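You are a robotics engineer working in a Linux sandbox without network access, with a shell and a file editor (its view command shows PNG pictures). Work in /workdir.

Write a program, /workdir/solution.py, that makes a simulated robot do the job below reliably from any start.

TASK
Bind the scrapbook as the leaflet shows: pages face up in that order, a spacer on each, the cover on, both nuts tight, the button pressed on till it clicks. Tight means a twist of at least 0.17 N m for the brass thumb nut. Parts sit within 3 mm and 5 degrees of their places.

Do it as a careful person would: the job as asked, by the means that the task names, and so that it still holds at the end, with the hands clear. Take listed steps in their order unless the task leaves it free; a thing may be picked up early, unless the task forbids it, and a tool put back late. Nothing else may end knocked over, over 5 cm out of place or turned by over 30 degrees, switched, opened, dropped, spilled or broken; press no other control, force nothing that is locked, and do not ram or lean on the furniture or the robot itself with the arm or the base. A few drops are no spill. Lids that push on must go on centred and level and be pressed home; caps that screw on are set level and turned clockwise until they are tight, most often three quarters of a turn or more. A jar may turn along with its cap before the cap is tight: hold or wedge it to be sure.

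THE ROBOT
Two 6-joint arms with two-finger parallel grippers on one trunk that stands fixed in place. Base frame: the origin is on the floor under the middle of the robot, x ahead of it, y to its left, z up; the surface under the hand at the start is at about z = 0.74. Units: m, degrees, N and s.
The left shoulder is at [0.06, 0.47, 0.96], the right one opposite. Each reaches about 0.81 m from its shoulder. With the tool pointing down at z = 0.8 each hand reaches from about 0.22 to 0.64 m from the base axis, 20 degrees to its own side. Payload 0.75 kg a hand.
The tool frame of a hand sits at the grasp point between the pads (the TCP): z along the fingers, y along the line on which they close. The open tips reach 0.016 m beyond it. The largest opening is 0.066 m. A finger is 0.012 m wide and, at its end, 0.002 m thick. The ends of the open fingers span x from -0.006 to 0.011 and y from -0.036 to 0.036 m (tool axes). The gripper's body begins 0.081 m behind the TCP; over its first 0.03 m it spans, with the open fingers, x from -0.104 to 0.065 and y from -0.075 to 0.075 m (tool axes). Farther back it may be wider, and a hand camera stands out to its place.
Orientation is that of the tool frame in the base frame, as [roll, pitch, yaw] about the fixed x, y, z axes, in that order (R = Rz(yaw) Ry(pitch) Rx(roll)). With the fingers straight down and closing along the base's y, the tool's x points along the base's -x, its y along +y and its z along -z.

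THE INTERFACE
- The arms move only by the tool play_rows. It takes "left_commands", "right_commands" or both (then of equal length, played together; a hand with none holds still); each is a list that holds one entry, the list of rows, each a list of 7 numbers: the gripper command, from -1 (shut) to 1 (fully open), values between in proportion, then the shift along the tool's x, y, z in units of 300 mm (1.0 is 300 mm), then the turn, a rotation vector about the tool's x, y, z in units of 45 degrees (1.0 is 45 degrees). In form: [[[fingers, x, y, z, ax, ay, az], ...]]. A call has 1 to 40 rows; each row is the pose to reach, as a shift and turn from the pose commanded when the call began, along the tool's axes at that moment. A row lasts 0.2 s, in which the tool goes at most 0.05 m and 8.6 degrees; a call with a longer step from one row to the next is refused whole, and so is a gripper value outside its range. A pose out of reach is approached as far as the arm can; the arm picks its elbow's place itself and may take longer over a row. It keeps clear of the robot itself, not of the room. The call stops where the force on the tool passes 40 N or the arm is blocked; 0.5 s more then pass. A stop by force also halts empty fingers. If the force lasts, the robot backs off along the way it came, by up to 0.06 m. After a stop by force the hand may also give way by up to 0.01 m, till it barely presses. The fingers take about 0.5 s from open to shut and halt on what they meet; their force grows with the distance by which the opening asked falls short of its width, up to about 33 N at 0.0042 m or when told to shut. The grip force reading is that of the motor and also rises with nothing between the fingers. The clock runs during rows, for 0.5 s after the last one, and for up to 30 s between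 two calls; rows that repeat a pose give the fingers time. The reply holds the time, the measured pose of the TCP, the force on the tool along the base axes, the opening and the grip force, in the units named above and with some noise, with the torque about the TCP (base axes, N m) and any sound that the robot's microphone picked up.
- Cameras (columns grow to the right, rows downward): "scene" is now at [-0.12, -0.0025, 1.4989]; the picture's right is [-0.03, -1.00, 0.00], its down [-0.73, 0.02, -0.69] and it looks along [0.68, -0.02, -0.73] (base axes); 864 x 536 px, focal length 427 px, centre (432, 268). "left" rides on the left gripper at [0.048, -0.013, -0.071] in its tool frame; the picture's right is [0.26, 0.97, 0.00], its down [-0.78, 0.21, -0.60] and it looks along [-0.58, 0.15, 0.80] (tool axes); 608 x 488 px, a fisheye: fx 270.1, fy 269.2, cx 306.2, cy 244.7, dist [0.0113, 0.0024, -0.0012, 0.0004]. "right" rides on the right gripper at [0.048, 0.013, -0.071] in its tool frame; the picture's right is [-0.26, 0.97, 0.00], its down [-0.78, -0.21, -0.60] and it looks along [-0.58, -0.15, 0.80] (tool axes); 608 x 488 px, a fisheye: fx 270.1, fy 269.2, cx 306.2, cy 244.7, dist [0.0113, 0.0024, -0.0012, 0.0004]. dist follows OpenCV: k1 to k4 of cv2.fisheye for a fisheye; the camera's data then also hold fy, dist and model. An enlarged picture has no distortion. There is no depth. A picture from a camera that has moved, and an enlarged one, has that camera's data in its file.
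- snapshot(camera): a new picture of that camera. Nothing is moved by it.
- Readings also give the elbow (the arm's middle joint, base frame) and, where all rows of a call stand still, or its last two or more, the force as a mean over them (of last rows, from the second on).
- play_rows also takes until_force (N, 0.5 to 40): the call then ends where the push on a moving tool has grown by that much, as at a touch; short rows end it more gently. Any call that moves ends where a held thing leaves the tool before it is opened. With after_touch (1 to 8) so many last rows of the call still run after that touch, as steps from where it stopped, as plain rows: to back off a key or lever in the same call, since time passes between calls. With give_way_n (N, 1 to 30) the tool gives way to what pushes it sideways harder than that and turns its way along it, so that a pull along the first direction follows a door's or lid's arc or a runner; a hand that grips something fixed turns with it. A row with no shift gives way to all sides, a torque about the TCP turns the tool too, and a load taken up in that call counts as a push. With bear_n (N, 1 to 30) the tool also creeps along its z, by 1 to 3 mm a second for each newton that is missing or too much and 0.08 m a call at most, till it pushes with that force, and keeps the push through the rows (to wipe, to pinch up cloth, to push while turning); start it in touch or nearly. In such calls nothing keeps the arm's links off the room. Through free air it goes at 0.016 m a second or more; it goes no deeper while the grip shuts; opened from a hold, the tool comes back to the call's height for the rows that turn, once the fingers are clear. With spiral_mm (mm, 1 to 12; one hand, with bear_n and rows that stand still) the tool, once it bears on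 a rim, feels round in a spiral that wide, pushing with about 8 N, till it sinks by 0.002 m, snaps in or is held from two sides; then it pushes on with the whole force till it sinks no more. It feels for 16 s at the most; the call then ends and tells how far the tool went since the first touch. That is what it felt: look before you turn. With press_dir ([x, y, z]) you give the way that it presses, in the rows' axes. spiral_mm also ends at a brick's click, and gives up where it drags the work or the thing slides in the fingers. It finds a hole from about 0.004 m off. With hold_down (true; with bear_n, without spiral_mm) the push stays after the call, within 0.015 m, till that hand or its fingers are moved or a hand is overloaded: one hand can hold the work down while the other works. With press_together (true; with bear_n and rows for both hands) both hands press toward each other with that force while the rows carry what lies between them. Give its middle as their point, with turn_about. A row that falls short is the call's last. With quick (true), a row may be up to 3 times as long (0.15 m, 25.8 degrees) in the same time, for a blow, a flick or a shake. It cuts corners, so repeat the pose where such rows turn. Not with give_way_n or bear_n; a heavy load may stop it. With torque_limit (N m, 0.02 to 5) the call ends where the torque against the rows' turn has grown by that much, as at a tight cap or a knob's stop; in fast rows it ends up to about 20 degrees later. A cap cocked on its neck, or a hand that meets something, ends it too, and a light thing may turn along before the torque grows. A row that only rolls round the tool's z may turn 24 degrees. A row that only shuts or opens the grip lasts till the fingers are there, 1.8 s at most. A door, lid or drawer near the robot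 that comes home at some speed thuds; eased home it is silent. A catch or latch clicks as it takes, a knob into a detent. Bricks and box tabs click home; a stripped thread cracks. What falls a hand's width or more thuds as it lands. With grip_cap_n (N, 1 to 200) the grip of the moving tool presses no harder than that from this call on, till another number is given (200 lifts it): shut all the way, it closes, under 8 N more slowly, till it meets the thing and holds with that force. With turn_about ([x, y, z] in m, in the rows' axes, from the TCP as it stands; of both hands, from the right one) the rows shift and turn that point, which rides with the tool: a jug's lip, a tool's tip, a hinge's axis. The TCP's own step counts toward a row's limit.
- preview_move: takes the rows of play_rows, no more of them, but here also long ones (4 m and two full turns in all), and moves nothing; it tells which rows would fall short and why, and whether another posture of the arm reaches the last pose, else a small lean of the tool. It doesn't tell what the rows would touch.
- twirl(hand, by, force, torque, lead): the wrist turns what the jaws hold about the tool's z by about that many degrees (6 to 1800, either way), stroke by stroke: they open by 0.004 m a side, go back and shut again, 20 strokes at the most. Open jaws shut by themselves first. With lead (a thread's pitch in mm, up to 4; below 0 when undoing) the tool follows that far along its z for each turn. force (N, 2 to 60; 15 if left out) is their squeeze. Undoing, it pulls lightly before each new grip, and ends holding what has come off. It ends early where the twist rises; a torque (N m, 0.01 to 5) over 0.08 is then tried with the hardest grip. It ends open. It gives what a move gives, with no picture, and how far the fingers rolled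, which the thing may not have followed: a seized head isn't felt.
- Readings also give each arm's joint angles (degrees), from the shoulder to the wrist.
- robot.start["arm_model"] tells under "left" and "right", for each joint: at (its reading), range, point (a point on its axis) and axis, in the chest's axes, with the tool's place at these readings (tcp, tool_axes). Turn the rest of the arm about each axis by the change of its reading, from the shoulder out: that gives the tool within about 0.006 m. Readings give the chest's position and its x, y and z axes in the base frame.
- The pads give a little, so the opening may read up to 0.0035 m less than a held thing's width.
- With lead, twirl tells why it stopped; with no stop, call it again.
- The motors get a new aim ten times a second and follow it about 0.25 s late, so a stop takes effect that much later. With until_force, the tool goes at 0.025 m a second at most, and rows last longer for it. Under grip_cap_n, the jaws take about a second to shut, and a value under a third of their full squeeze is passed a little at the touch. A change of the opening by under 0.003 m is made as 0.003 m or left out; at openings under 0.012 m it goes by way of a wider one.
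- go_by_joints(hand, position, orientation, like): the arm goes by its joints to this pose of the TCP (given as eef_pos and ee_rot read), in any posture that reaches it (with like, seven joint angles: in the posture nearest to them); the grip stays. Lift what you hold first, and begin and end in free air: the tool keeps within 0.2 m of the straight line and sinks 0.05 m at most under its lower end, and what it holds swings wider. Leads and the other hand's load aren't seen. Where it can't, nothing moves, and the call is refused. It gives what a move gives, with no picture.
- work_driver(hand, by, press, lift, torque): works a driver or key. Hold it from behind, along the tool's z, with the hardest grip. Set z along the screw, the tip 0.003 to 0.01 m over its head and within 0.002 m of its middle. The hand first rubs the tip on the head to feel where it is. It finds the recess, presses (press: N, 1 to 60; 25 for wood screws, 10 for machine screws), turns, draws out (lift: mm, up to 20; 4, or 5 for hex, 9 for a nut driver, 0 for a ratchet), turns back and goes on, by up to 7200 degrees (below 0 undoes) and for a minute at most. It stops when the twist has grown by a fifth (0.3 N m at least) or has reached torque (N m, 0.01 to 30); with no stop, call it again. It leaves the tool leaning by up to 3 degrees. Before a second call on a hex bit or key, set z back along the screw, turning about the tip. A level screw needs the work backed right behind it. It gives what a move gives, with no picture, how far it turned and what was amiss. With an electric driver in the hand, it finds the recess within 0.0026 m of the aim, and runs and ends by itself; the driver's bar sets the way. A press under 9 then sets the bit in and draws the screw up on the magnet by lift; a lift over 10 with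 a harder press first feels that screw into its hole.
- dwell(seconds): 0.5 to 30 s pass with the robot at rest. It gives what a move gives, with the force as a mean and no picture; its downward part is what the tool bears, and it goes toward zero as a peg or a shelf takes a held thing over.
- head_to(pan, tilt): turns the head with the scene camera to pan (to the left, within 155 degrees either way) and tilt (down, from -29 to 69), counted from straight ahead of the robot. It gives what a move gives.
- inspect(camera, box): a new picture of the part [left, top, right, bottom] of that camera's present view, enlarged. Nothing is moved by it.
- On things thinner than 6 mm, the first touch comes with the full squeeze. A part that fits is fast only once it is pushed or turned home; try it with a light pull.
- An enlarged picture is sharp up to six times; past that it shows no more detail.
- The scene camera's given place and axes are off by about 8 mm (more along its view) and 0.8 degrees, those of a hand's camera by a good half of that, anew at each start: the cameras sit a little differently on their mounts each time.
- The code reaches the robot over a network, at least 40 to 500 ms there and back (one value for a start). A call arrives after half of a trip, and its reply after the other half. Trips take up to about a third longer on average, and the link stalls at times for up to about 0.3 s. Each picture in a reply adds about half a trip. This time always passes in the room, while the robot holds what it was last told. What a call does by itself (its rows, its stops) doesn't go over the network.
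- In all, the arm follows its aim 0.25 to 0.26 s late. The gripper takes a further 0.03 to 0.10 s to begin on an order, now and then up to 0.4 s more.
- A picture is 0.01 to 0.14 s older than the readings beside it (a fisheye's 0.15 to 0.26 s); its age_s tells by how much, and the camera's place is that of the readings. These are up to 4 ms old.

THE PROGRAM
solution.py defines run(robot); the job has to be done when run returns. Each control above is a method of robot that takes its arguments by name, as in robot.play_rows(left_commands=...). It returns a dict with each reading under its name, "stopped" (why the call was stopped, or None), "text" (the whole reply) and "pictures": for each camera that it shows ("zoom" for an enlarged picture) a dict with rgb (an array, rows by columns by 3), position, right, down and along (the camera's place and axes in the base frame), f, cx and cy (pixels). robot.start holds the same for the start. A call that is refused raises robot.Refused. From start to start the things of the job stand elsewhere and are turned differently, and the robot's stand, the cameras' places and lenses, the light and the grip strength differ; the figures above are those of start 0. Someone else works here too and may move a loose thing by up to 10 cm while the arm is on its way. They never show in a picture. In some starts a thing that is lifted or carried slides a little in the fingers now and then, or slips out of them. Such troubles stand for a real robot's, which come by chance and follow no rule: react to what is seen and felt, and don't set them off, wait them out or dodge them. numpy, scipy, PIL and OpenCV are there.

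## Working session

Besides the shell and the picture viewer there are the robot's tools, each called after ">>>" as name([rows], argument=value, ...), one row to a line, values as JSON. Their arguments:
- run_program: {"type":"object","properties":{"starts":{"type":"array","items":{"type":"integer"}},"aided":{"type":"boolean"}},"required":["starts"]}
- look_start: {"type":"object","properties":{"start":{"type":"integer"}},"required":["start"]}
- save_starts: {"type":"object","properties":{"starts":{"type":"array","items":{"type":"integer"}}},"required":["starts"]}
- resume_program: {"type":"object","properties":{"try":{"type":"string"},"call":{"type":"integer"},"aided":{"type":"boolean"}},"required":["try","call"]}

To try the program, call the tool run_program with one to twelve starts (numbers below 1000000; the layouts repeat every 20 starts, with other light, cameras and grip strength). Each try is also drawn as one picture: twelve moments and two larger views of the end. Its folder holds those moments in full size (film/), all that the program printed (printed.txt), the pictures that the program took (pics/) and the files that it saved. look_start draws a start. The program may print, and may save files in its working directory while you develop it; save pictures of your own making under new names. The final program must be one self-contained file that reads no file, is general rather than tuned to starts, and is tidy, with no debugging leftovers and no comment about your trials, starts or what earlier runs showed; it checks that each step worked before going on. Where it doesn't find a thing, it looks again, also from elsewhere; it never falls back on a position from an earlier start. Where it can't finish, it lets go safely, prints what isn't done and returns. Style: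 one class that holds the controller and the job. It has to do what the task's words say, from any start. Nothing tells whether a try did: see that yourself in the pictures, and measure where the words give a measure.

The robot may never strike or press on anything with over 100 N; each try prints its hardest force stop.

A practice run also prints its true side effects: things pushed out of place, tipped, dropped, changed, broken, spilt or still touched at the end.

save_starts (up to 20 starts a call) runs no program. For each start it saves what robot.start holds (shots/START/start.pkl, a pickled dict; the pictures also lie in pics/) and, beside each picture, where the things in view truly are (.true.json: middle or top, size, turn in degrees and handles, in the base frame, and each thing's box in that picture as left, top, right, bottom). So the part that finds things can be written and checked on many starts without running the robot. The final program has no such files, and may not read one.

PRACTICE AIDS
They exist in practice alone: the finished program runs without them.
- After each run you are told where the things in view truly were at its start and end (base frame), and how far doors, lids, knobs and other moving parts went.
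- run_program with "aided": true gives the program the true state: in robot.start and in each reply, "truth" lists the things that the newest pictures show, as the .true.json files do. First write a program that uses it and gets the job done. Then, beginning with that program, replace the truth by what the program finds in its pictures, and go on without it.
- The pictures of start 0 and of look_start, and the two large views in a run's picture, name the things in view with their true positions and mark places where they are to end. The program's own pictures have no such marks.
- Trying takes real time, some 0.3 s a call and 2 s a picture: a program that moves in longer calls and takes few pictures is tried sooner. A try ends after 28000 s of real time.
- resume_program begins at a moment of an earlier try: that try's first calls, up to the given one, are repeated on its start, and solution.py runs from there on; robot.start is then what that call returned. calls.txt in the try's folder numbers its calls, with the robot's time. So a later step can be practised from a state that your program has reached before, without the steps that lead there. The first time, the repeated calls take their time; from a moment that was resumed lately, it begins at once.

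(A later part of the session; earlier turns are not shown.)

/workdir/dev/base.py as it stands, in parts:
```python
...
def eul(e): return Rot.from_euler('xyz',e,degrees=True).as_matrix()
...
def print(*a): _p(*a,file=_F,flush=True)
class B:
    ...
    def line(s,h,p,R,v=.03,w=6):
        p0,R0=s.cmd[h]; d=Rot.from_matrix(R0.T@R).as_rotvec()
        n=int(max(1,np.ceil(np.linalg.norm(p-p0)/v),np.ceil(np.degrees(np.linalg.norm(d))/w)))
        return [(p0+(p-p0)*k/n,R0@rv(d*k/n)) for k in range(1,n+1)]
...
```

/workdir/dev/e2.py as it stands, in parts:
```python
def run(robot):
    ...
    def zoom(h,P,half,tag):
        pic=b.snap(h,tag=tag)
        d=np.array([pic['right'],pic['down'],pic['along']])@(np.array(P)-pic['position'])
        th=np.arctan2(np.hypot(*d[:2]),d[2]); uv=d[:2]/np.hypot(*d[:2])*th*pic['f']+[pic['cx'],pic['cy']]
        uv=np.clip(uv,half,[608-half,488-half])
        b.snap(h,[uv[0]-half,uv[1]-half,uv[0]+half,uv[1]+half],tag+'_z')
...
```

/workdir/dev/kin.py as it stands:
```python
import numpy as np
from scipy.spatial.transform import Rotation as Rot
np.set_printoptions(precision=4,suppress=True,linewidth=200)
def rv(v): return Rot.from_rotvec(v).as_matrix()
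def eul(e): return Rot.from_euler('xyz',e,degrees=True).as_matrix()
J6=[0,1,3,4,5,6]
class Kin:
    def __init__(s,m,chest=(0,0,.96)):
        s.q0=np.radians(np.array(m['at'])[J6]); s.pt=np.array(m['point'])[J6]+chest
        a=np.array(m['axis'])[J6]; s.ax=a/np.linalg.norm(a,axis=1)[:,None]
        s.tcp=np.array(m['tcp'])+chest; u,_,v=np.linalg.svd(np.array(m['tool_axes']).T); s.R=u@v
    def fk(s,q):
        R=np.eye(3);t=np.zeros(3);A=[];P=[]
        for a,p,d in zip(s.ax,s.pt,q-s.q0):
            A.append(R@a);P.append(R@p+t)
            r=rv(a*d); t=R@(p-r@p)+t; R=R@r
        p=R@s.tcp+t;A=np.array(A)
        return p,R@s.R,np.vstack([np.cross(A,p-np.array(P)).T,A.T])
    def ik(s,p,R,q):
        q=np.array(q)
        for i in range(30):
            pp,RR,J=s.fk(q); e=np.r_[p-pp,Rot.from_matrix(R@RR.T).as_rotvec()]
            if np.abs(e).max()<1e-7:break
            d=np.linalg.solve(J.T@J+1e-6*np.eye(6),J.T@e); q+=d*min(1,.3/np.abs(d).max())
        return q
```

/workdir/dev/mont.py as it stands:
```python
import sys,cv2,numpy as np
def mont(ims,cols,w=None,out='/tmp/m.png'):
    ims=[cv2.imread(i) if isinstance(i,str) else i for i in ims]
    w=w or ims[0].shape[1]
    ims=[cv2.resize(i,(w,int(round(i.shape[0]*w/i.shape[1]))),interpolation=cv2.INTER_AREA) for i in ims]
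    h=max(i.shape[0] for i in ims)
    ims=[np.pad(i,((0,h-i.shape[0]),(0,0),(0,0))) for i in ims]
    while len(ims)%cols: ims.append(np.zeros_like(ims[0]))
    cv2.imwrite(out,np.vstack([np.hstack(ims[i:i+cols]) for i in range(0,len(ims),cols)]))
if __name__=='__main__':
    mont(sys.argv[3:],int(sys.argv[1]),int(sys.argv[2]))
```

```bash
cd /workdir; cat > dev/vis.py <<'E'
import numpy as np, cv2
from kin import *
def T4(R=np.eye(3),t=(0,0,0)):
    T=np.eye(4);T[:3,:3]=R;T[:3,3]=t;return T
def ap(T,P): return np.asarray(P)@T[:3,:3].T+T[:3,3]
def inv(T): return T4(T[:3,:3].T,-T[:3,:3].T@T[:3,3])
def Rz(d): return rv([0,0,np.radians(d)])
def ortho(R):
    u,_,v=np.linalg.svd(R);return u@v
class View:
    def __init__(s,pic):
        s.pic=pic; s.rgb=pic['rgb']; s.img=s.rgb.astype(np.float32)
        s.T=T4(ortho(np.array([pic['right'],pic['down'],pic['along']]).T),pic['position'])
        s.f=np.array([pic['f'],pic.get('fy',pic['f'])]); s.c=np.array([pic['cx'],pic['cy']])+OFF; s.k=pic.get('dist')
    def pc(s,X):
        if s.k is None: return X[...,:2]/X[...,2:]*s.f+s.c
        r=np.hypot(X[...,0],X[...,1])+1e-12; t=np.arctan2(r,X[...,2]); t2=t*t; k=s.k
        return X[...,:2]*(t*(1+t2*(k[0]+t2*(k[1]+t2*(k[2]+t2*k[3]))))/r)[...,None]*s.f+s.c
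    def px(s,P): return s.pc(ap(inv(s.T),P))
    def ray(s,uv):
        m=(np.asarray(uv,float)-s.c)/s.f
        if s.k is None: d=np.concatenate([m,np.ones(m.shape[:-1]+(1,))],-1)
        else:
            r=np.linalg.norm(m,axis=-1,keepdims=True)+1e-12;t=r.copy();k=s.k
            for i in range(6): t2=t*t; t=r/(1+t2*(k[0]+t2*(k[1]+t2*(k[2]+t2*k[3]))))
            d=np.concatenate([m/r*np.sin(t),np.cos(t)],-1)
        return d@s.T[:3,:3].T
    def hit(s,uv,z):
        d=s.ray(uv);o=s.T[:3,3];return o+d*((z-o[2])/d[...,2])[...,None]
    def at(s,uv,img=None):
        uv=uv.astype(np.float32);return cv2.remap(s.img if img is None else img,uv[...,0],uv[...,1],cv2.INTER_LINEAR)
    def plan(s,T,x0,x1,y0,y1,res,z=0):
        X,Y=np.meshgrid(np.arange(x0,x1,res),np.arange(y1,y0,-res))
        return s.at(s.px(ap(T,np.stack([X,Y,X*0+z],-1))))
OFF=-.5
def poly(V,step=.003,trim=.002):
    P=[];D=[]
    V=np.array(V,float)
    for a,b in zip(V,np.roll(V,-1,0)):
        L=np.linalg.norm(b-a);d=(b-a)/L
        for t in np.linspace(trim,L-trim,max(2,int(L/step))): P.append(a+d*t);D.append(d)
    return np.array(P),np.array(D)
def rect(w,h,z,c=(0,0),**k): return poly([(c[0]-w/2,c[1]-h/2,z),(c[0]+w/2,c[1]-h/2,z),(c[0]+w/2,c[1]+h/2,z),(c[0]-w/2,c[1]+h/2,z)],**k)
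def hsv(img): 
    h=cv2.cvtColor(img/255,cv2.COLOR_RGB2HSV);return h[...,0],h[...,1],h[...,2]
HUE=dict(green=(120,35,.35),blue=(225,25,.45),red=(358,9,.6),pink=(338,16,.3),yellow=(46,7,.65))
def cmask(img,n):
    H,S,V=hsv(img);h,w,s0=HUE[n]
    return (np.abs((H-h+180)%360-180)<w)&(S>s0)&(V>.12)
def edges(v,T,P,D,rad):
    X=ap(inv(v.T)@T,P);Dc=D@(inv(v.T)@T)[:3,:3].T
    uv=v.pc(X);t=v.pc(X+1e-4*Dc)-uv;t/=np.linalg.norm(t,axis=1)[:,None];n=np.c_[-t[:,1],t[:,0]]
    S=np.arange(-rad-3,rad+3.01,.5)
    pr=sum(v.at(uv[:,None]+n[:,None]*S[:,None]+t[:,None]*k) for k in(-1,0,1))/3
    return uv,n,S,pr
def fitpages(v,pages,rads=(14,8,5,3,2)):
    """moves the camera"""
    P0,D0=rect(.14,.1,0)
    for rad in rads:
        U=[];N=[];W=[]
        for name,T in pages.items():
            uv,n,S,pr=edges(v,T,P0,D0,rad)
            ok=(uv>8).all(1)&(uv<np.array(v.rgb.shape[1::-1])-8).all(1)&(ap(inv(v.T)@T,P0)[:,2]>.02)
            m=cmask(pr,name)
            ins=m[:,(S<-1)&(S>-rad-3)].mean(1)>.3
            if (ok&ins).sum()<15: continue
            cin=np.array([np.median(pr[i][m[i]&(S<rad/2)],0) if (m[i]&(S<rad/2)).any() else [1,1,1] for i in range(len(pr))])
            u=cin/np.linalg.norm(cin,axis=1)[:,None]
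            g=np.linalg.norm(pr-(pr*u[:,None]).sum(-1)[...,None]*u[:,None],axis=-1)
            g=cv2.GaussianBlur(g.astype(np.float32),(5,1),1)
            dg=np.gradient(g,axis=1)*(np.abs(S)<=rad)*np.exp(-(S/rad)**2)*np.roll(m,4,1)*~np.roll(m,-5,1)
            j=dg.argmax(1).clip(1,len(S)-2);i=np.arange(len(j));d=np.gradient(g,axis=1)
            a,b,c=d[i,j-1],d[i,j],d[i,j+1];s=S[j]+.5*np.clip(.5*(a-c)/np.minimum(a-2*b+c,-1e-6),-1,1)
            ok&=ins&(dg.max(1)>1.5)&(pr[i,(j+6).clip(0,len(S)-1)].max(1)>45)
            U.append((uv+n*s[:,None])[ok]);N.append(n[ok]);W.append(ap(T,P0)[ok])
        if not U: return None
        U,N,W=map(np.vstack,(U,N,W))
        for it in range(6):
            X=ap(inv(v.T),W);r=((v.pc(X)-U)*N).sum(1)
            G=np.stack([((v.pc(X+1e-6*e)-v.pc(X))*N).sum(1)/1e-6 for e in np.eye(3)],1)
            J=np.c_[G,np.cross(X,G)];sc=max(.4,rad/4);w=1/(1+(r/sc)**2)
            H=J.T@(J*w[:,None])+np.diag([1e3]*3+[30]*3)
            d=-np.linalg.solve(H,J.T@(r*w)); v.T=v.T@inv(T4(rv(d[3:]),d[:3]))
    return len(r),np.median(np.abs(r)),U,np.sqrt(np.diag(np.linalg.inv(H)))*.5
def pagesat(bx,by):
    return {n:T4(Rz(-90),(bx+x,by+y,.761)) for n,(x,y) in dict(green=(.075,.35),red=(.075,.18),blue=(-.075,.35),pink=(-.075,.18),yellow=(.075,-.18)).items()}
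def coarse(v,pages,rng=.04):
    res=.002;I=T4()
    x0,x1,y0,y1=.2,.75,-.55,.55
    pl=v.plan(I,x0,x1,y0,y1,res,.761);X,Y=np.meshgrid(np.arange(x0,x1,res),np.arange(y1,y0,-res));k=int(rng/res);sc=0
    wt=1/(np.hypot(X-v.T[0,3],Y-v.T[1,3])**2+.1**2)
    seen=pl.max(-1)>45
    for n,T in pages.items():
        m=cmask(pl,n);tm=((np.abs(X-T[0,3])<.05)&(np.abs(Y-T[1,3])<.07)).astype(np.float32)
        sc=sc+cv2.matchTemplate(np.pad((m*wt-.4*wt*(~m&seen)).astype(np.float32),k),tm,cv2.TM_CCORR)
    i,j=np.unravel_index(sc.argmax(),sc.shape);v.T[:2,3]-=[(j-k)*res,-(i-k)*res]
def draw(v,items,sc=1):
    im=cv2.resize(v.rgb[...,::-1].copy(),None,fx=sc,fy=sc,interpolation=cv2.INTER_CUBIC)
    for uv,col in items:
        for p in uv:
            if np.isfinite(p).all() and np.abs(p).max()<5000: cv2.circle(im,tuple(int(x) for x in np.round(((p+.5)*sc-.5)*8)),8,col,-1,cv2.LINE_AA,3)
    return im
E
cat > dev/a2.py <<'E'
import pickle,sys
from vis import *
from mont import mont
L=pickle.load(open(sys.argv[1],'rb'));pages=pagesat(.435,.03);ims=[];out=[]
for e in L[1:]:
    if 'pic' not in e or e['cam']!='left' or e['pic'].get('dist') is None: continue
    v=View(e['pic']);T0=v.T.copy();coarse(v,pages);r=fitpages(v,pages,(20,14,10,8,5,3,2,2))
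    if r is None: print('none');continue
    out.append((e,v.T.copy()))
    print('%-8s'%e['tag'],r[0],'%.2f'%r[1],((v.T-T0)[:3,3]*1000).round(1),np.degrees(Rot.from_matrix(v.T[:3,:3]@T0[:3,:3].T).as_rotvec()).round(2),(r[3][:3]*1000).round(2),e['rep']['left_joint angles'])
    ims.append(draw(v,[(v.px(ap(T,rect(.14,.1,0)[0])),(255,255,0)) for T in pages.values()]))
mont(ims[:16],4,400)
pickle.dump(out,open(sys.argv[1]+'.loc','wb'))
E
cd dev; python3 a2.py ../runs/006_start0/log.pkl
```

```text
geo      311 0.14 [-5.1 -2.4  1.9] [ 3.1  -0.75 -1.98] [0.17 0.36 0.18] [11.0, 27.6, 0.0, 85.8, 0.7, 67.0, 10.7]
geo      421 0.14 [-2.3 -1.2  2.5] [ 2.81 -0.78 -2.58] [0.16 0.16 0.08] [14.4, 10.8, 0.0, 114.1, 3.7, 65.4, 12.5]
geo      498 0.16 [-4.8 -1.7  0.8] [ 2.44 -1.81 -2.28] [0.16 0.18 0.08] [37.0, 21.1, 0.0, 97.0, 6.8, 69.7, 34.0]
geo      397 0.13 [-5.6 -3.4  0.8] [ 2.78 -1.68 -1.47] [0.16 0.23 0.14] [29.4, 39.4, 0.0, 65.0, 0.9, 75.8, 29.2]
geo      518 0.21 [-8.  -2.3 -0.3] [ 2.29 -2.57 -1.22] [0.13 0.17 0.08] [43.7, 49.5, 0.0, 46.1, 0.6, 84.3, 43.1]
geo      391 0.24 [-6.1 -2.4 -0.5] [ 2.12 -2.48 -1.39] [0.16 0.25 0.16] [48.2, 46.6, 0.0, 54.5, 7.4, 86.6, 47.2]
cal      508 0.23 [-3.8 -5.2  0.8] [ 2.04 -1.74 -2.26] [0.1  0.13 0.08] [40.9, 9.4, 0.0, 119.7, -27.7, 35.2, 61.4]
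cal      469 0.20 [-7.5 -3.3 -0.2] [ 1.72 -2.72 -1.83] [0.18 0.2  0.12] [51.8, 28.0, 0.0, 85.9, -30.1, 50.5, 68.2]
cal      181 0.14 [-5.2 -2.1 -1. ] [ 2.17 -2.63 -1.73] [0.28 0.48 0.26] [44.3, 27.8, 0.0, 85.2, -2.1, 47.8, 5.3]
cal      487 0.38 [-3.3 -1.3  1.8] [ 2.23 -2.57 -1.56] [0.24 0.25 0.1 ] [41.7, 27.8, 0.0, 77.7, 0.6, 74.7, -18.4]
cal      493 0.20 [-5.9 -6.2 -0.1] [ 2.41 -2.05 -1.66] [0.3  0.24 0.11] [41.6, 27.8, 0.0, 77.5, 0.5, 74.8, 101.4]
cal      527 0.16 [-2.8 -2.8  2.1] [ 2.99 -1.42 -1.6 ] [0.19 0.26 0.1 ] [29.8, 1.6, 0.0, 110.3, 0.5, 68.6, 29.7]
cal      260 0.14 [-4.7 -5.8  1.1] [ 1.9  -1.28 -2.2 ] [0.13 0.19 0.13] [27.8, 18.3, 0.0, 115.6, -46.6, 20.7, 68.5]
cal      252 0.19 [-5.7 -1.4 -1.2] [ 1.62 -2.69 -2.05] [0.32 0.26 0.29] [58.7, 36.0, 0.0, 81.5, -10.3, 57.4, 63.8]
cal      470 0.20 [-8.5 -3.9 -0. ] [ 1.54 -2.9  -1.33] [0.17 0.18 0.11] [59.1, 45.2, 0.0, 59.1, -28.4, 62.6, 69.5]
ax1 3    451 0.19 [-7.9 -4.1  0.3] [ 1.52 -2.92 -1.36] [0.18 0.21 0.11] [59.1, 45.5, 0.0, 58.9, -28.6, 62.4, 69.6]
ax1 6    468 0.18 [-7.9 -4.2  0.1] [ 1.49 -2.93 -1.42] [0.17 0.18 0.1 ] [59.0, 45.5, 0.0, 60.2, -28.7, 61.8, 69.6]
ax1 9    474 0.19 [-7.7 -4.1  0.3] [ 1.5  -2.92 -1.5 ] [0.16 0.16 0.09] [58.9, 45.5, 0.0, 61.4, -28.9, 61.2, 69.9]
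ax1 12   453 0.20 [-8.1 -4.1  0.2] [ 1.53 -2.9  -1.55] [0.17 0.18 0.1 ] [58.8, 44.8, 0.0, 62.6, -29.0, 60.6, 70.2]
ax1 9    450 0.19 [-7.7 -3.7 -0.1] [ 1.58 -2.86 -1.54] [0.17 0.19 0.09] [58.7, 44.8, 0.0, 62.4, -29.1, 60.7, 70.2]
ax1 6    465 0.18 [-8.  -4.1  0.1] [ 1.52 -2.98 -1.42] [0.17 0.19 0.1 ] [58.7, 44.8, 0.0, 60.9, -29.1, 61.4, 70.0]
ax1 3    469 0.17 [-8.2 -4.2  0.3] [ 1.52 -2.95 -1.39] [0.17 0.2  0.1 ] [58.8, 44.8, 0.0, 60.0, -29.0, 61.9, 69.9]
ax1 0    461 0.18 [-8.2 -4.   0.2] [ 1.5  -3.03 -1.33] [0.18 0.2  0.11] [59.0, 45.4, 0.0, 58.6, -28.8, 62.6, 69.7]
ax1 -3   464 0.18 [-8.  -3.9  0.3] [ 1.49 -3.   -1.32] [0.17 0.19 0.11] [59.1, 46.1, 0.0, 57.5, -28.7, 63.1, 69.6]
ax1 0    452 0.17 [-7.9 -4.4  1.1] [ 1.42 -3.06 -1.31] [0.18 0.2  0.11] [59.2, 46.1, 0.0, 57.6, -28.7, 63.0, 69.6]
ax0 3    464 0.19 [-7.6 -4.3  0.8] [ 1.5  -3.01 -1.39] [0.17 0.19 0.1 ] [59.3, 46.1, 0.0, 58.3, -28.7, 62.9, 69.8]
ax0 6    473 0.17 [-7.7 -4.4  0.9] [ 1.41 -2.98 -1.41] [0.17 0.18 0.1 ] [59.6, 46.1, 0.0, 59.2, -28.8, 62.5, 70.4]
ax0 9    481 0.17 [-7.8 -3.6  0.2] [ 1.46 -2.95 -1.47] [0.17 0.16 0.1 ] [59.8, 46.1, 0.0, 60.2, -29.0, 62.3, 70.9]
ax0 12   482 0.18 [-7.4 -3.9  0.2] [ 1.47 -2.92 -1.45] [0.17 0.17 0.1 ] [60.1, 46.0, 0.0, 60.5, -29.1, 62.3, 71.2]
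ax0 9    472 0.18 [-7.5 -3.9  0.1] [ 1.48 -2.94 -1.46] [0.17 0.17 0.1 ] [60.1, 45.9, 0.0, 60.6, -29.1, 62.3, 71.2]
ax0 6    473 0.19 [-7.4 -4.2  0.3] [ 1.49 -2.96 -1.42] [0.18 0.19 0.1 ] [59.8, 45.9, 0.0, 60.3, -29.1, 62.3, 70.7]
ax0 3    465 0.16 [-7.8 -4.1  0.2] [ 1.51 -2.94 -1.4 ] [0.17 0.19 0.1 ] [59.7, 45.9, 0.0, 59.6, -29.1, 62.3, 70.3]
ax0 0    461 0.20 [-8.1 -4.2  0.3] [ 1.48 -2.96 -1.39] [0.18 0.2  0.1 ] [59.4, 45.8, 0.0, 58.9, -28.9, 62.5, 69.8]
ax0 -3   457 0.17 [-8.1 -3.9  0.1] [ 1.51 -2.98 -1.34] [0.17 0.19 0.11] [59.1, 45.9, 0.0, 58.1, -28.7, 62.8, 69.3]
ax0 0    465 0.18 [-7.9 -4.   0.2] [ 1.51 -2.94 -1.34] [0.17 0.19 0.11] [59.1, 45.9, 0.0, 58.1, -28.7, 62.8, 69.5]
ax2 3    459 0.19 [-8.  -4.1  0. ] [ 1.51 -3.   -1.34] [0.17 0.2  0.1 ] [59.1, 45.9, 0.0, 58.1, -28.7, 62.9, 69.5]
ax2 6    451 0.18 [-8.1 -4.2  0.1] [ 1.55 -3.02 -1.33] [0.17 0.22 0.1 ] [59.1, 45.9, 0.0, 58.0, -28.6, 63.4, 69.2]
ax2 9    469 0.17 [-8.1 -4.   0.2] [ 1.51 -3.01 -1.32] [0.17 0.2  0.11] [59.1, 45.9, 0.0, 57.7, -28.5, 63.7, 69.1]
ax2 12   480 0.20 [-8.  -3.9 -0. ] [ 1.53 -3.02 -1.27] [0.17 0.21 0.11] [59.1, 45.8, 0.0, 57.3, -28.4, 64.2, 68.8]
ax2 9    464 0.17 [-8.2 -3.8  0.1] [ 1.5  -3.02 -1.29] [0.17 0.21 0.11] [59.1, 45.8, 0.0, 57.2, -28.4, 64.2, 68.8]
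ax2 6    457 0.16 [-8.4 -3.8  0. ] [ 1.52 -3.05 -1.29] [0.18 0.21 0.11] [59.1, 45.8, 0.0, 57.2, -28.4, 63.7, 69.0]
ax2 3    461 0.18 [-8.5 -3.8 -0.1] [ 1.52 -3.07 -1.3 ] [0.18 0.2  0.11] [59.1, 45.8, 0.0, 57.2, -28.4, 63.6, 69.1]
ax2 0    473 0.18 [-8.  -3.7  0.5] [ 1.49 -2.95 -1.35] [0.17 0.17 0.11] [59.1, 45.9, 0.0, 57.9, -28.6, 62.9, 69.5]
ax2 -3   461 0.19 [-8.  -4.   0.1] [ 1.49 -3.03 -1.32] [0.17 0.2  0.11] [59.1, 45.9, 0.0, 58.0, -28.6, 62.6, 69.7]
ax2 0    449 0.18 [-8.2 -4.   0.3] [ 1.49 -3.02 -1.37] [0.17 0.2  0.11] [59.1, 45.9, 0.0, 58.2, -28.6, 62.6, 69.7]
```

View /tmp/m.png

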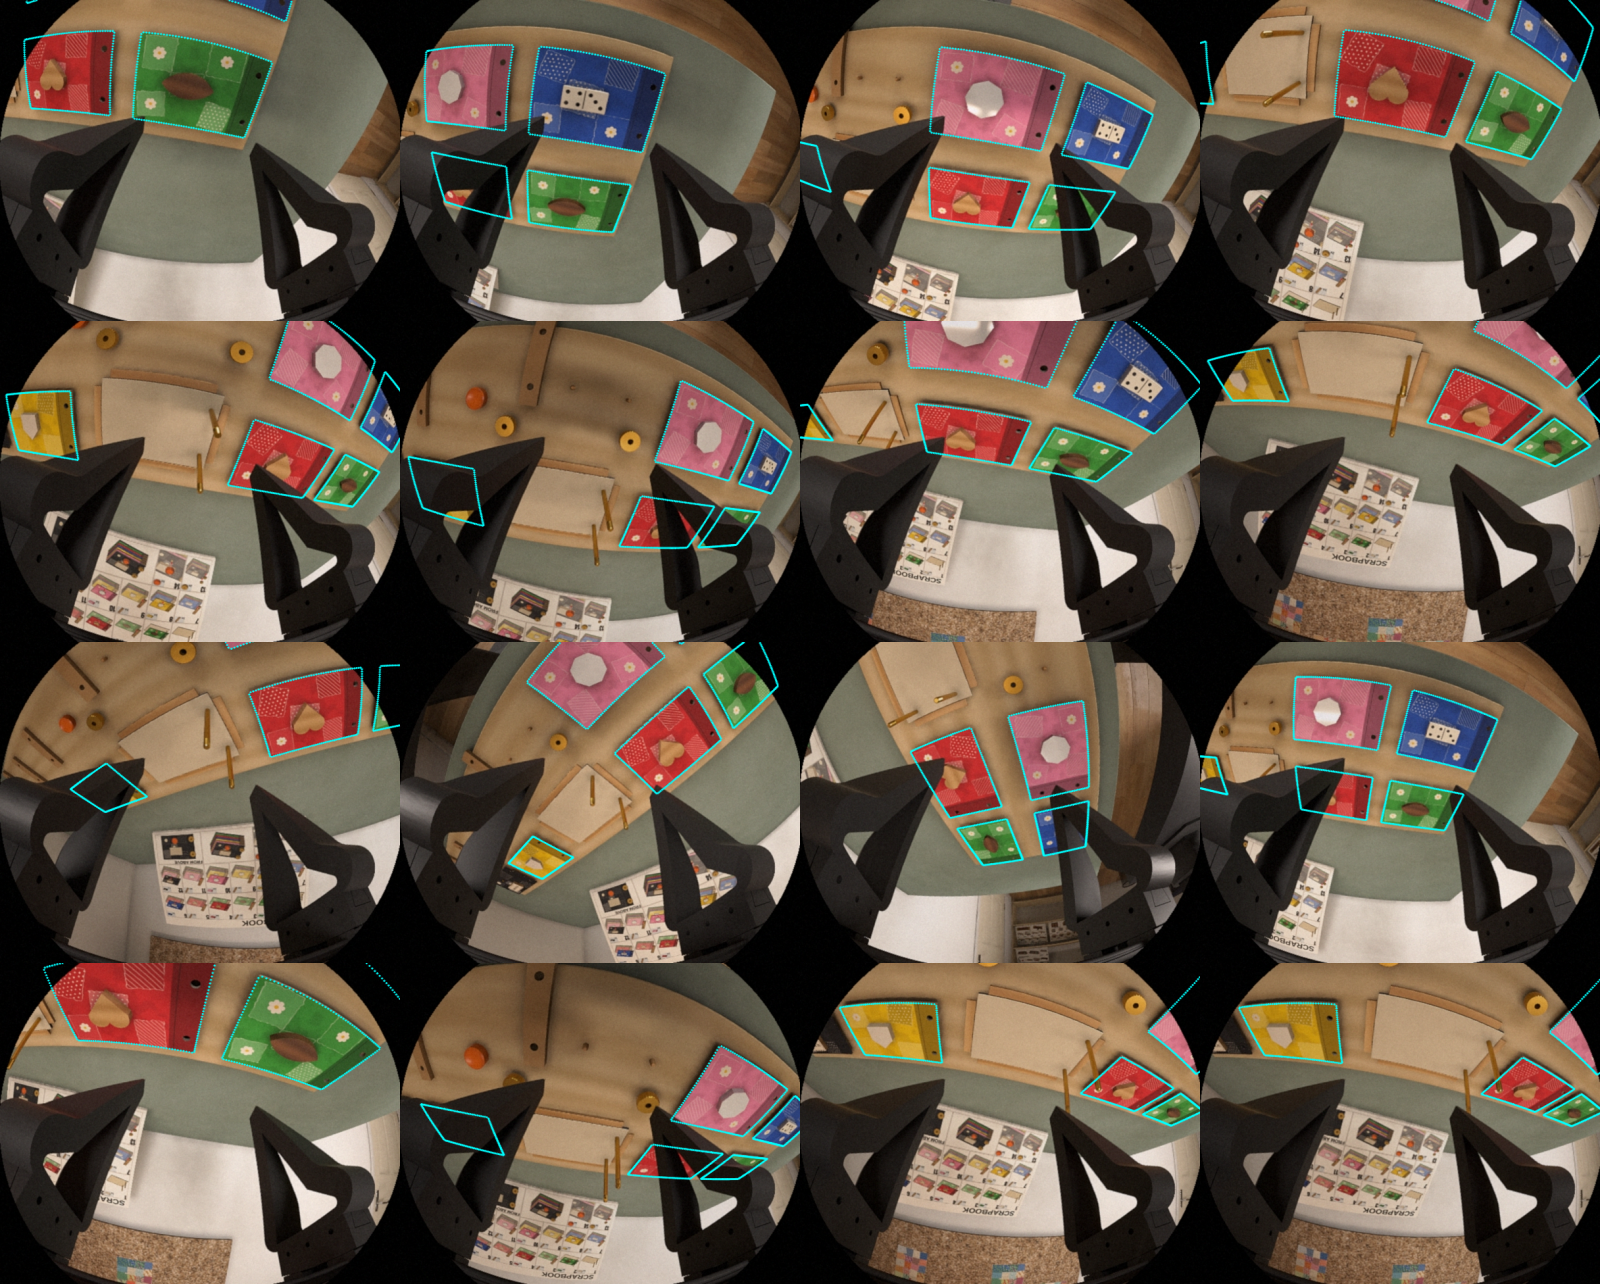

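```bash
cd /workdir/dev; python3 a2.py ../runs/006_start20/log.pkl | cut -c1-75 | awk 'NR<=16 || NR%3==0'; cat > a3.py <<'E'
import pickle,sys
from vis import *
from scipy.optimize import least_squares
for f in sys.argv[1:]:
    L=pickle.load(open(f,'rb'));K=Kin(L[0]['start']['arm_model']['left']);O=pickle.load(open(f+'.loc','rb'))[:16]
    D=[]
    for e,T in O:
        r=e['rep'];Tt=T4(eul(r['left_ee_rot']),r['left_eef_pos']);Tc=View(e['pic']).T
        q=K.ik(Tt[:3,3],Tt[:3,:3],np.radians(np.array(r['left_joint angles'])[J6]))
        D.append((q,Tc,T,inv(Tt)@Tc))
    M=T4(ortho(np.mean([d[3][:3,:3] for d in D],0)),np.mean([d[3][:3,3] for d in D],0));print(M)
    def model(x,q,Tc,mode):
        p,R,J=K.fk(q)
        Tt=Tc@inv(M)
        dq=x[:6]+(x[12:18]*J[2] if mode>0 else 0)
        p2,R2,_=K.fk(q+dq)
        return T4(R2,p2)@inv(T4(R,p))@Tt@T4(rv(x[6:9]),x[9:12])@M
    for mode in (0,1):
        def res(x):
            o=[]
            for q,Tc,T,_ in D:
                E=model(x,q,Tc,mode);o+=[(E-T)[:3,3]/3e-4,Rot.from_matrix(E[:3,:3]@T[:3,:3].T).as_rotvec()/.0015]
            return np.r_[np.concatenate(o),x[:6]/.03,x[6:9]/.008,x[9:12]/.004,x[12:]/.05]
        s=least_squares(res,np.zeros(18),loss='soft_l1');r=s.fun[:96].reshape(-1,6)
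        print('dq',np.degrees(s.x[:6]).round(2),'cam',np.degrees(s.x[6:9]).round(2),(s.x[9:12]*1000).round(1),'k',np.degrees(s.x[12:]).round(2))
        print('rms',(r[:,:3].std(0)*.3).round(2),np.degrees(r[:,3:].std(0)*.0015).round(2))
E
python3 a3.py ../runs/006_start0/log.pkl ../runs/006_start20/log.pkl
```

```text
geo      273 0.11 [1.3 1.5 1. ] [ 3.   -0.73 -2.28] [0.19 0.54 0.26] [10.3,
geo      458 0.15 [2.1 3.  0.4] [ 2.62 -0.92 -2.79] [0.14 0.16 0.08] [14.7,
geo      517 0.15 [ 0.7  1.7 -1.5] [ 2.32 -1.96 -2.49] [0.13 0.17 0.06] [36
geo      364 0.10 [-0.6  0.4 -0.2] [ 2.67 -1.86 -1.78] [0.17 0.26 0.15] [29
geo      477 0.32 [-0.2  1.3 -1.4] [ 2.26 -2.33 -1.19] [0.14 0.2  0.1 ] [43
geo      416 0.21 [-1.2  2.  -2.6] [ 1.99 -2.54 -1.67] [0.15 0.21 0.14] [48
cal      471 0.20 [ 1. -1.  2.] [ 2.13 -1.96 -2.69] [0.1  0.14 0.08] [40.9,
cal      433 0.20 [-1.9 -0.4  1.4] [ 1.89 -2.84 -2.04] [0.19 0.22 0.14] [51
cal      182 0.14 [ 0.1 -2.6 -1.2] [ 2.08 -3.1  -1.98] [0.24 0.52 0.19] [44
cal      445 0.36 [ 3.1 -4.3  0.7] [ 2.15 -2.48 -1.71] [0.29 0.3  0.1 ] [41
cal      502 0.18 [-5.8  0.6 -1. ] [ 2.5  -1.95 -1.96] [0.28 0.23 0.1 ] [41
cal      544 0.19 [2.5 1.7 0.8] [ 2.8  -1.59 -2.08] [0.22 0.25 0.1 ] [29.6,
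cal      220 0.10 [ 0.4 -2.   2.4] [ 2.25 -1.59 -2.73] [0.15 0.23 0.21] [28
cal      308 0.17 [-1.7 -1.3  1.2] [ 1.58 -2.62 -2.41] [0.2  0.23 0.16] [58
cal      428 0.22 [-3.5  0.6  1.8] [ 1.62 -3.09 -1.74] [0.17 0.19 0.11] [59
ax1 3    427 0.19 [-2.9  0.2  1.9] [ 1.62 -3.04 -1.8 ] [0.16 0.18 0.09] [59
ax1 9    439 0.21 [-2.7  0.2  2. ] [ 1.66 -2.98 -1.83] [0.16 0.17 0.09] [58
ax1 6    435 0.20 [-2.9  0.3  1.8] [ 1.63 -3.06 -1.8 ] [0.17 0.19 0.1 ] [58
ax1 -3   430 0.21 [-3.1  0.1  1.9] [ 1.62 -3.08 -1.67] [0.17 0.19 0.11] [59
ax0 6    444 0.20 [-2.5 -0.2  2.9] [ 1.48 -3.05 -1.75] [0.16 0.18 0.1 ] [59
ax0 9    423 0.20 [-2.5  0.   2.1] [ 1.58 -2.94 -1.85] [0.17 0.16 0.09] [60
ax0 0    402 0.18 [-3.   0.1  1.7] [ 1.59 -3.11 -1.74] [0.17 0.19 0.11] [59
ax2 3    415 0.18 [-3.3  0.2  1.8] [ 1.61 -3.13 -1.68] [0.17 0.2  0.11] [59
ax2 12   435 0.20 [-3.3  0.5  1.9] [ 1.64 -3.07 -1.65] [0.17 0.19 0.11] [59
ax2 3    422 0.21 [-3.   0.2  1.7] [ 1.62 -3.12 -1.63] [0.17 0.2  0.11] [59
ax2 0    403 0.18 [-2.9  0.3  1.9] [ 1.62 -3.04 -1.7 ] [0.17 0.19 0.11] [59
[[ 0.2556 -0.776  -0.5766  0.048 ]
 [ 0.9668  0.2055  0.152  -0.0125]
 [ 0.0005 -0.5963  0.8027 -0.0696]
 [ 0.      0.      0.      1.    ]]
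dq [ 1.3   0.31 -0.45 -3.06  0.28  0.54] cam [-0.25 -0.3  -0.02] [ 3.   0.6 -2.9] k [0. 0. 0. 0. 0. 0.]
rms [0.84 1.12 0.71] [0.15 0.17 0.16]
dq [ 1.35  0.11 -1.   -3.05  0.22  0.62] cam [-0.34 -0.19 -0.01] [ 2.9  0.8 -1.9] k [ 0.   -0.1  -2.21  1.9   2.23 -0.  ]
rms [0.84 1.07 0.65] [0.14 0.17 0.18]
[[ 0.2549 -0.7752 -0.5779  0.0479]
 [ 0.967   0.2044  0.1523 -0.0125]
 [ 0.0001 -0.5977  0.8017 -0.0697]
 [ 0.      0.      0.      1.    ]]
dq [ 1.2   0.33 -0.42 -3.01  0.26  0.18] cam [-0.18 -0.44  0.02] [-2.2  3.4 -2. ] k [0. 0. 0. 0. 0. 0.]
rms [0.6  1.14 0.78] [0.14 0.22 0.1 ]
dq [ 1.29  0.19 -0.94 -3.03  0.21  0.3 ] cam [-0.22 -0.32  0.02] [-2.4  3.9 -1.2] k [-0.   -0.04 -2.02  2.34  0.53  0.  ]
rms [0.67 1.07 0.7 ] [0.12 0.23 0.11]
```

```bash
cd /workdir/dev; cat > a4.py <<'E'
import pickle,sys
from vis import *
from mont import mont
L=pickle.load(open('../runs/006_start0/log.pkl','rb'));pages=pagesat(.435,.03)
P=[e for e in L[1:] if 'pic' in e]
V=[]
for e,z in zip(P,P[1:]):
    if e['tag']!='geo':continue
    v=View(e['pic']);coarse(v,pages);r=fitpages(v,pages,(20,14,10,8,5,3,2,2))
    w=View(z['pic']);w.T=v.T.copy();r2=fitpages(w,pages,(6,4,3,2))
    print(e['cam'],w.f,w.c,w.rgb.shape,r and r[:2],r2 and r2[:2],((w.T-v.T)[:3,3]*1000).round(2))
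    V.append((v,w))
pickle.dump(V,open('geo.pkl','wb'))
def grid(w,T,z,x0=-.075,x1=.075,y0=-.055,y1=.055,res=.0002):
    im=w.plan(T,x0,x1,y0,y1,res,z)[...,::-1].clip(0,255).astype(np.uint8).copy();o=im.copy()
    for x in np.arange(np.ceil(x0*100),x1*100): u=int(round((x/100-x0)/res));cv2.line(o,(u,0),(u,2000),(255,255,0) if x else (0,0,255),1)
    for y in np.arange(np.ceil(y0*100),y1*100): u=int(round((y1-y/100)/res));cv2.line(o,(0,u),(2000,u),(255,255,0) if y else (0,0,255),1)
    return cv2.addWeighted(im,.65,o,.35,0)
pages['black']=T4(Rz(-90),(.51,-.32,.761))
ims=[grid(V[0][1],pages['green'],0),grid(V[6][1],pages['black'],0)]
ims+=[np.vstack([np.hstack([grid(V[i][1],pages[n],.008,-.035,.04,-.02 if n!='black' else -.01,.025 if n!='black' else .035) for i,n in pr]) for pr in (((0,'green'),(1,'blue')),((6,'black'),(7,'yellow')))])]
ims+=[np.hstack([grid(V[i][1],pages[n],.008,-.035,.04,-.035,.035) for i,n in ((2,'pink'),(3,'red'))])]
mont(ims,2,750)
E
python3 a4.py
```

```text
left [435.9 435.9] [286.  583.3] (608, 608, 3) (311, np.float64(0.1395322941650851)) (214, np.float64(0.09329137867868176)) [ 1.26 -0.78 -0.2 ]
left [471.1 471.1] [304.  527.6] (608, 608, 3) (421, np.float64(0.1444750356884946)) (212, np.float64(0.09368466567634273)) [-0.44 -0.01 -0.19]
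left [471.1 471.1] [312.8 528.8] (608, 608, 3) (498, np.float64(0.1607542357189281)) (234, np.float64(0.1823926661241202)) [ 0.66 -1.02 -0.55]
left [435.9 435.9] [286.  583.3] (608, 608, 3) (397, np.float64(0.12949748578646825)) (238, np.float64(0.11149181760970303)) [ 1.03 -0.44  0.02]
left [433.8 433.8] [283.1 585.7] (608, 608, 3) (518, np.float64(0.20828826701143144)) (104, np.float64(0.09788927553574472)) [ 2.17 -2.9   1.01]
left [469.2 469.2] [324.6 532.5] (608, 608, 3) (391, np.float64(0.2445126190655313)) (29, np.float64(0.20122129332836214)) [-33.59   6.62  -3.35]
right [433.1 433.1] [312.9 586.4] (608, 608, 3) (127, np.float64(0.15501108150881288)) (14, np.float64(0.18418272456288243)) [-17.85  13.65  -3.51]
right [432.3 432.3] [321.9 587.6] (608, 608, 3) (158, np.float64(0.24736437502230801)) (154, np.float64(0.18093697703586975)) [1.64 1.11 0.58]
right [467.8 467.8] [280.3 535.1] (608, 608, 3) (115, np.float64(0.42843139964907184)) (31, np.float64(0.20671513539849734)) [-0.34  0.04  0.1 ]
right [465.5 465.5] [292.2 538.1] (608, 608, 3) (211, np.float64(0.30144546021281754)) (33, np.float64(0.2109983188713648)) [ 2.2  -4.68  1.84]Traceback (most recent call last):
  File "/workdir/dev/a4.py", line 21, in <module>
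    ims+=[np.vstack([np.hstack([grid(V[i][1],pages[n],.008,-.035,.04,-.02 if n!='black' else -.01,.025 if n!='black' else .035) for i,n in pr]) for pr in (((0,'green'),(1,'blue')),((6,'black'),(7,'yellow')))])]
                     ~~~~~~~~~^^^^^^^^^^^^^^^^^^^^^^^^^^^^^^^^^^^^^^^^^^^^^^^^^^^^^^^^^^^^^^^^^^^^^^^^^^^^^^^^^^^^^^^^^^^^^^^^^^^^^^^^^^^^^^^^^
    return _nx.concatenate(arrs, 1, dtype=dtype, casting=casting)
           ~~~~~~~~~~~~~~~^^^^^^^^^^^^^^^^^^^^^^^^^^^^^^^^^^^^^^^
ValueError: all the input array dimensions except for the concatenation axis must match exactly, but along dimension 0, the array at index 0 has size 226 and the array at index 1 has size 225
```

View /tmp/m.png

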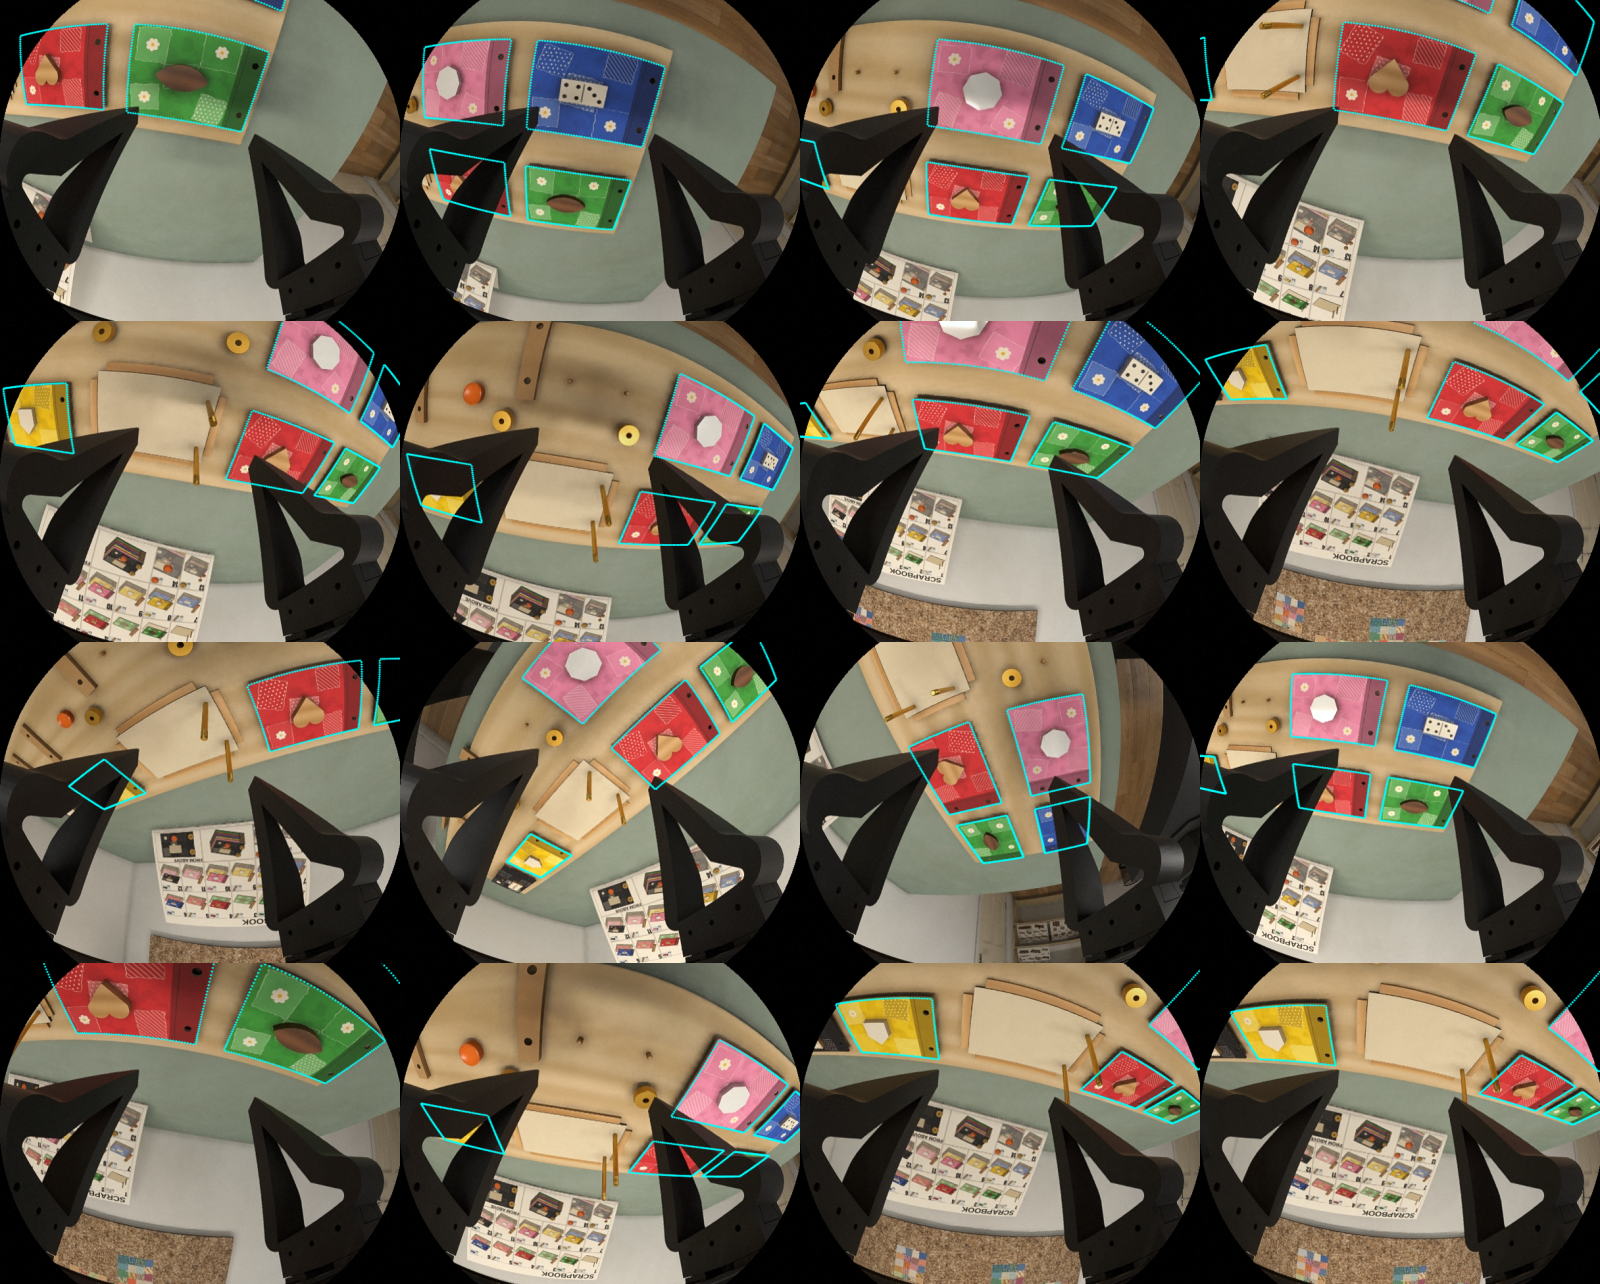

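```bash
cd /workdir/dev; rm /tmp/m.png; python3 - <<'E'
s=open('a4.py').read()
s=s[:s.index("pages['black']")]+'''pages['black']=T4(Rz(-90),(.51,-.32,.761))
ims=[grid(V[0][1],pages['green'],0),grid(V[6][0],pages['black'],0)]
def g(i,n,y=0): return grid(V[i][n!='black'],pages[n],.008,-.03,.045,y-.0275,y+.0275)[:274,:374]
ims+=[np.vstack([np.hstack([g(0,'green'),g(1,'blue')]),np.hstack([g(6,'black',.01),g(7,'yellow')])]),np.hstack([g(2,'pink'),g(3,'red')])]
mont(ims,2,750)
'''
open('a4.py','w').write(s)
E
python3 a4.py >/dev/null
```

```text
(no output)
```

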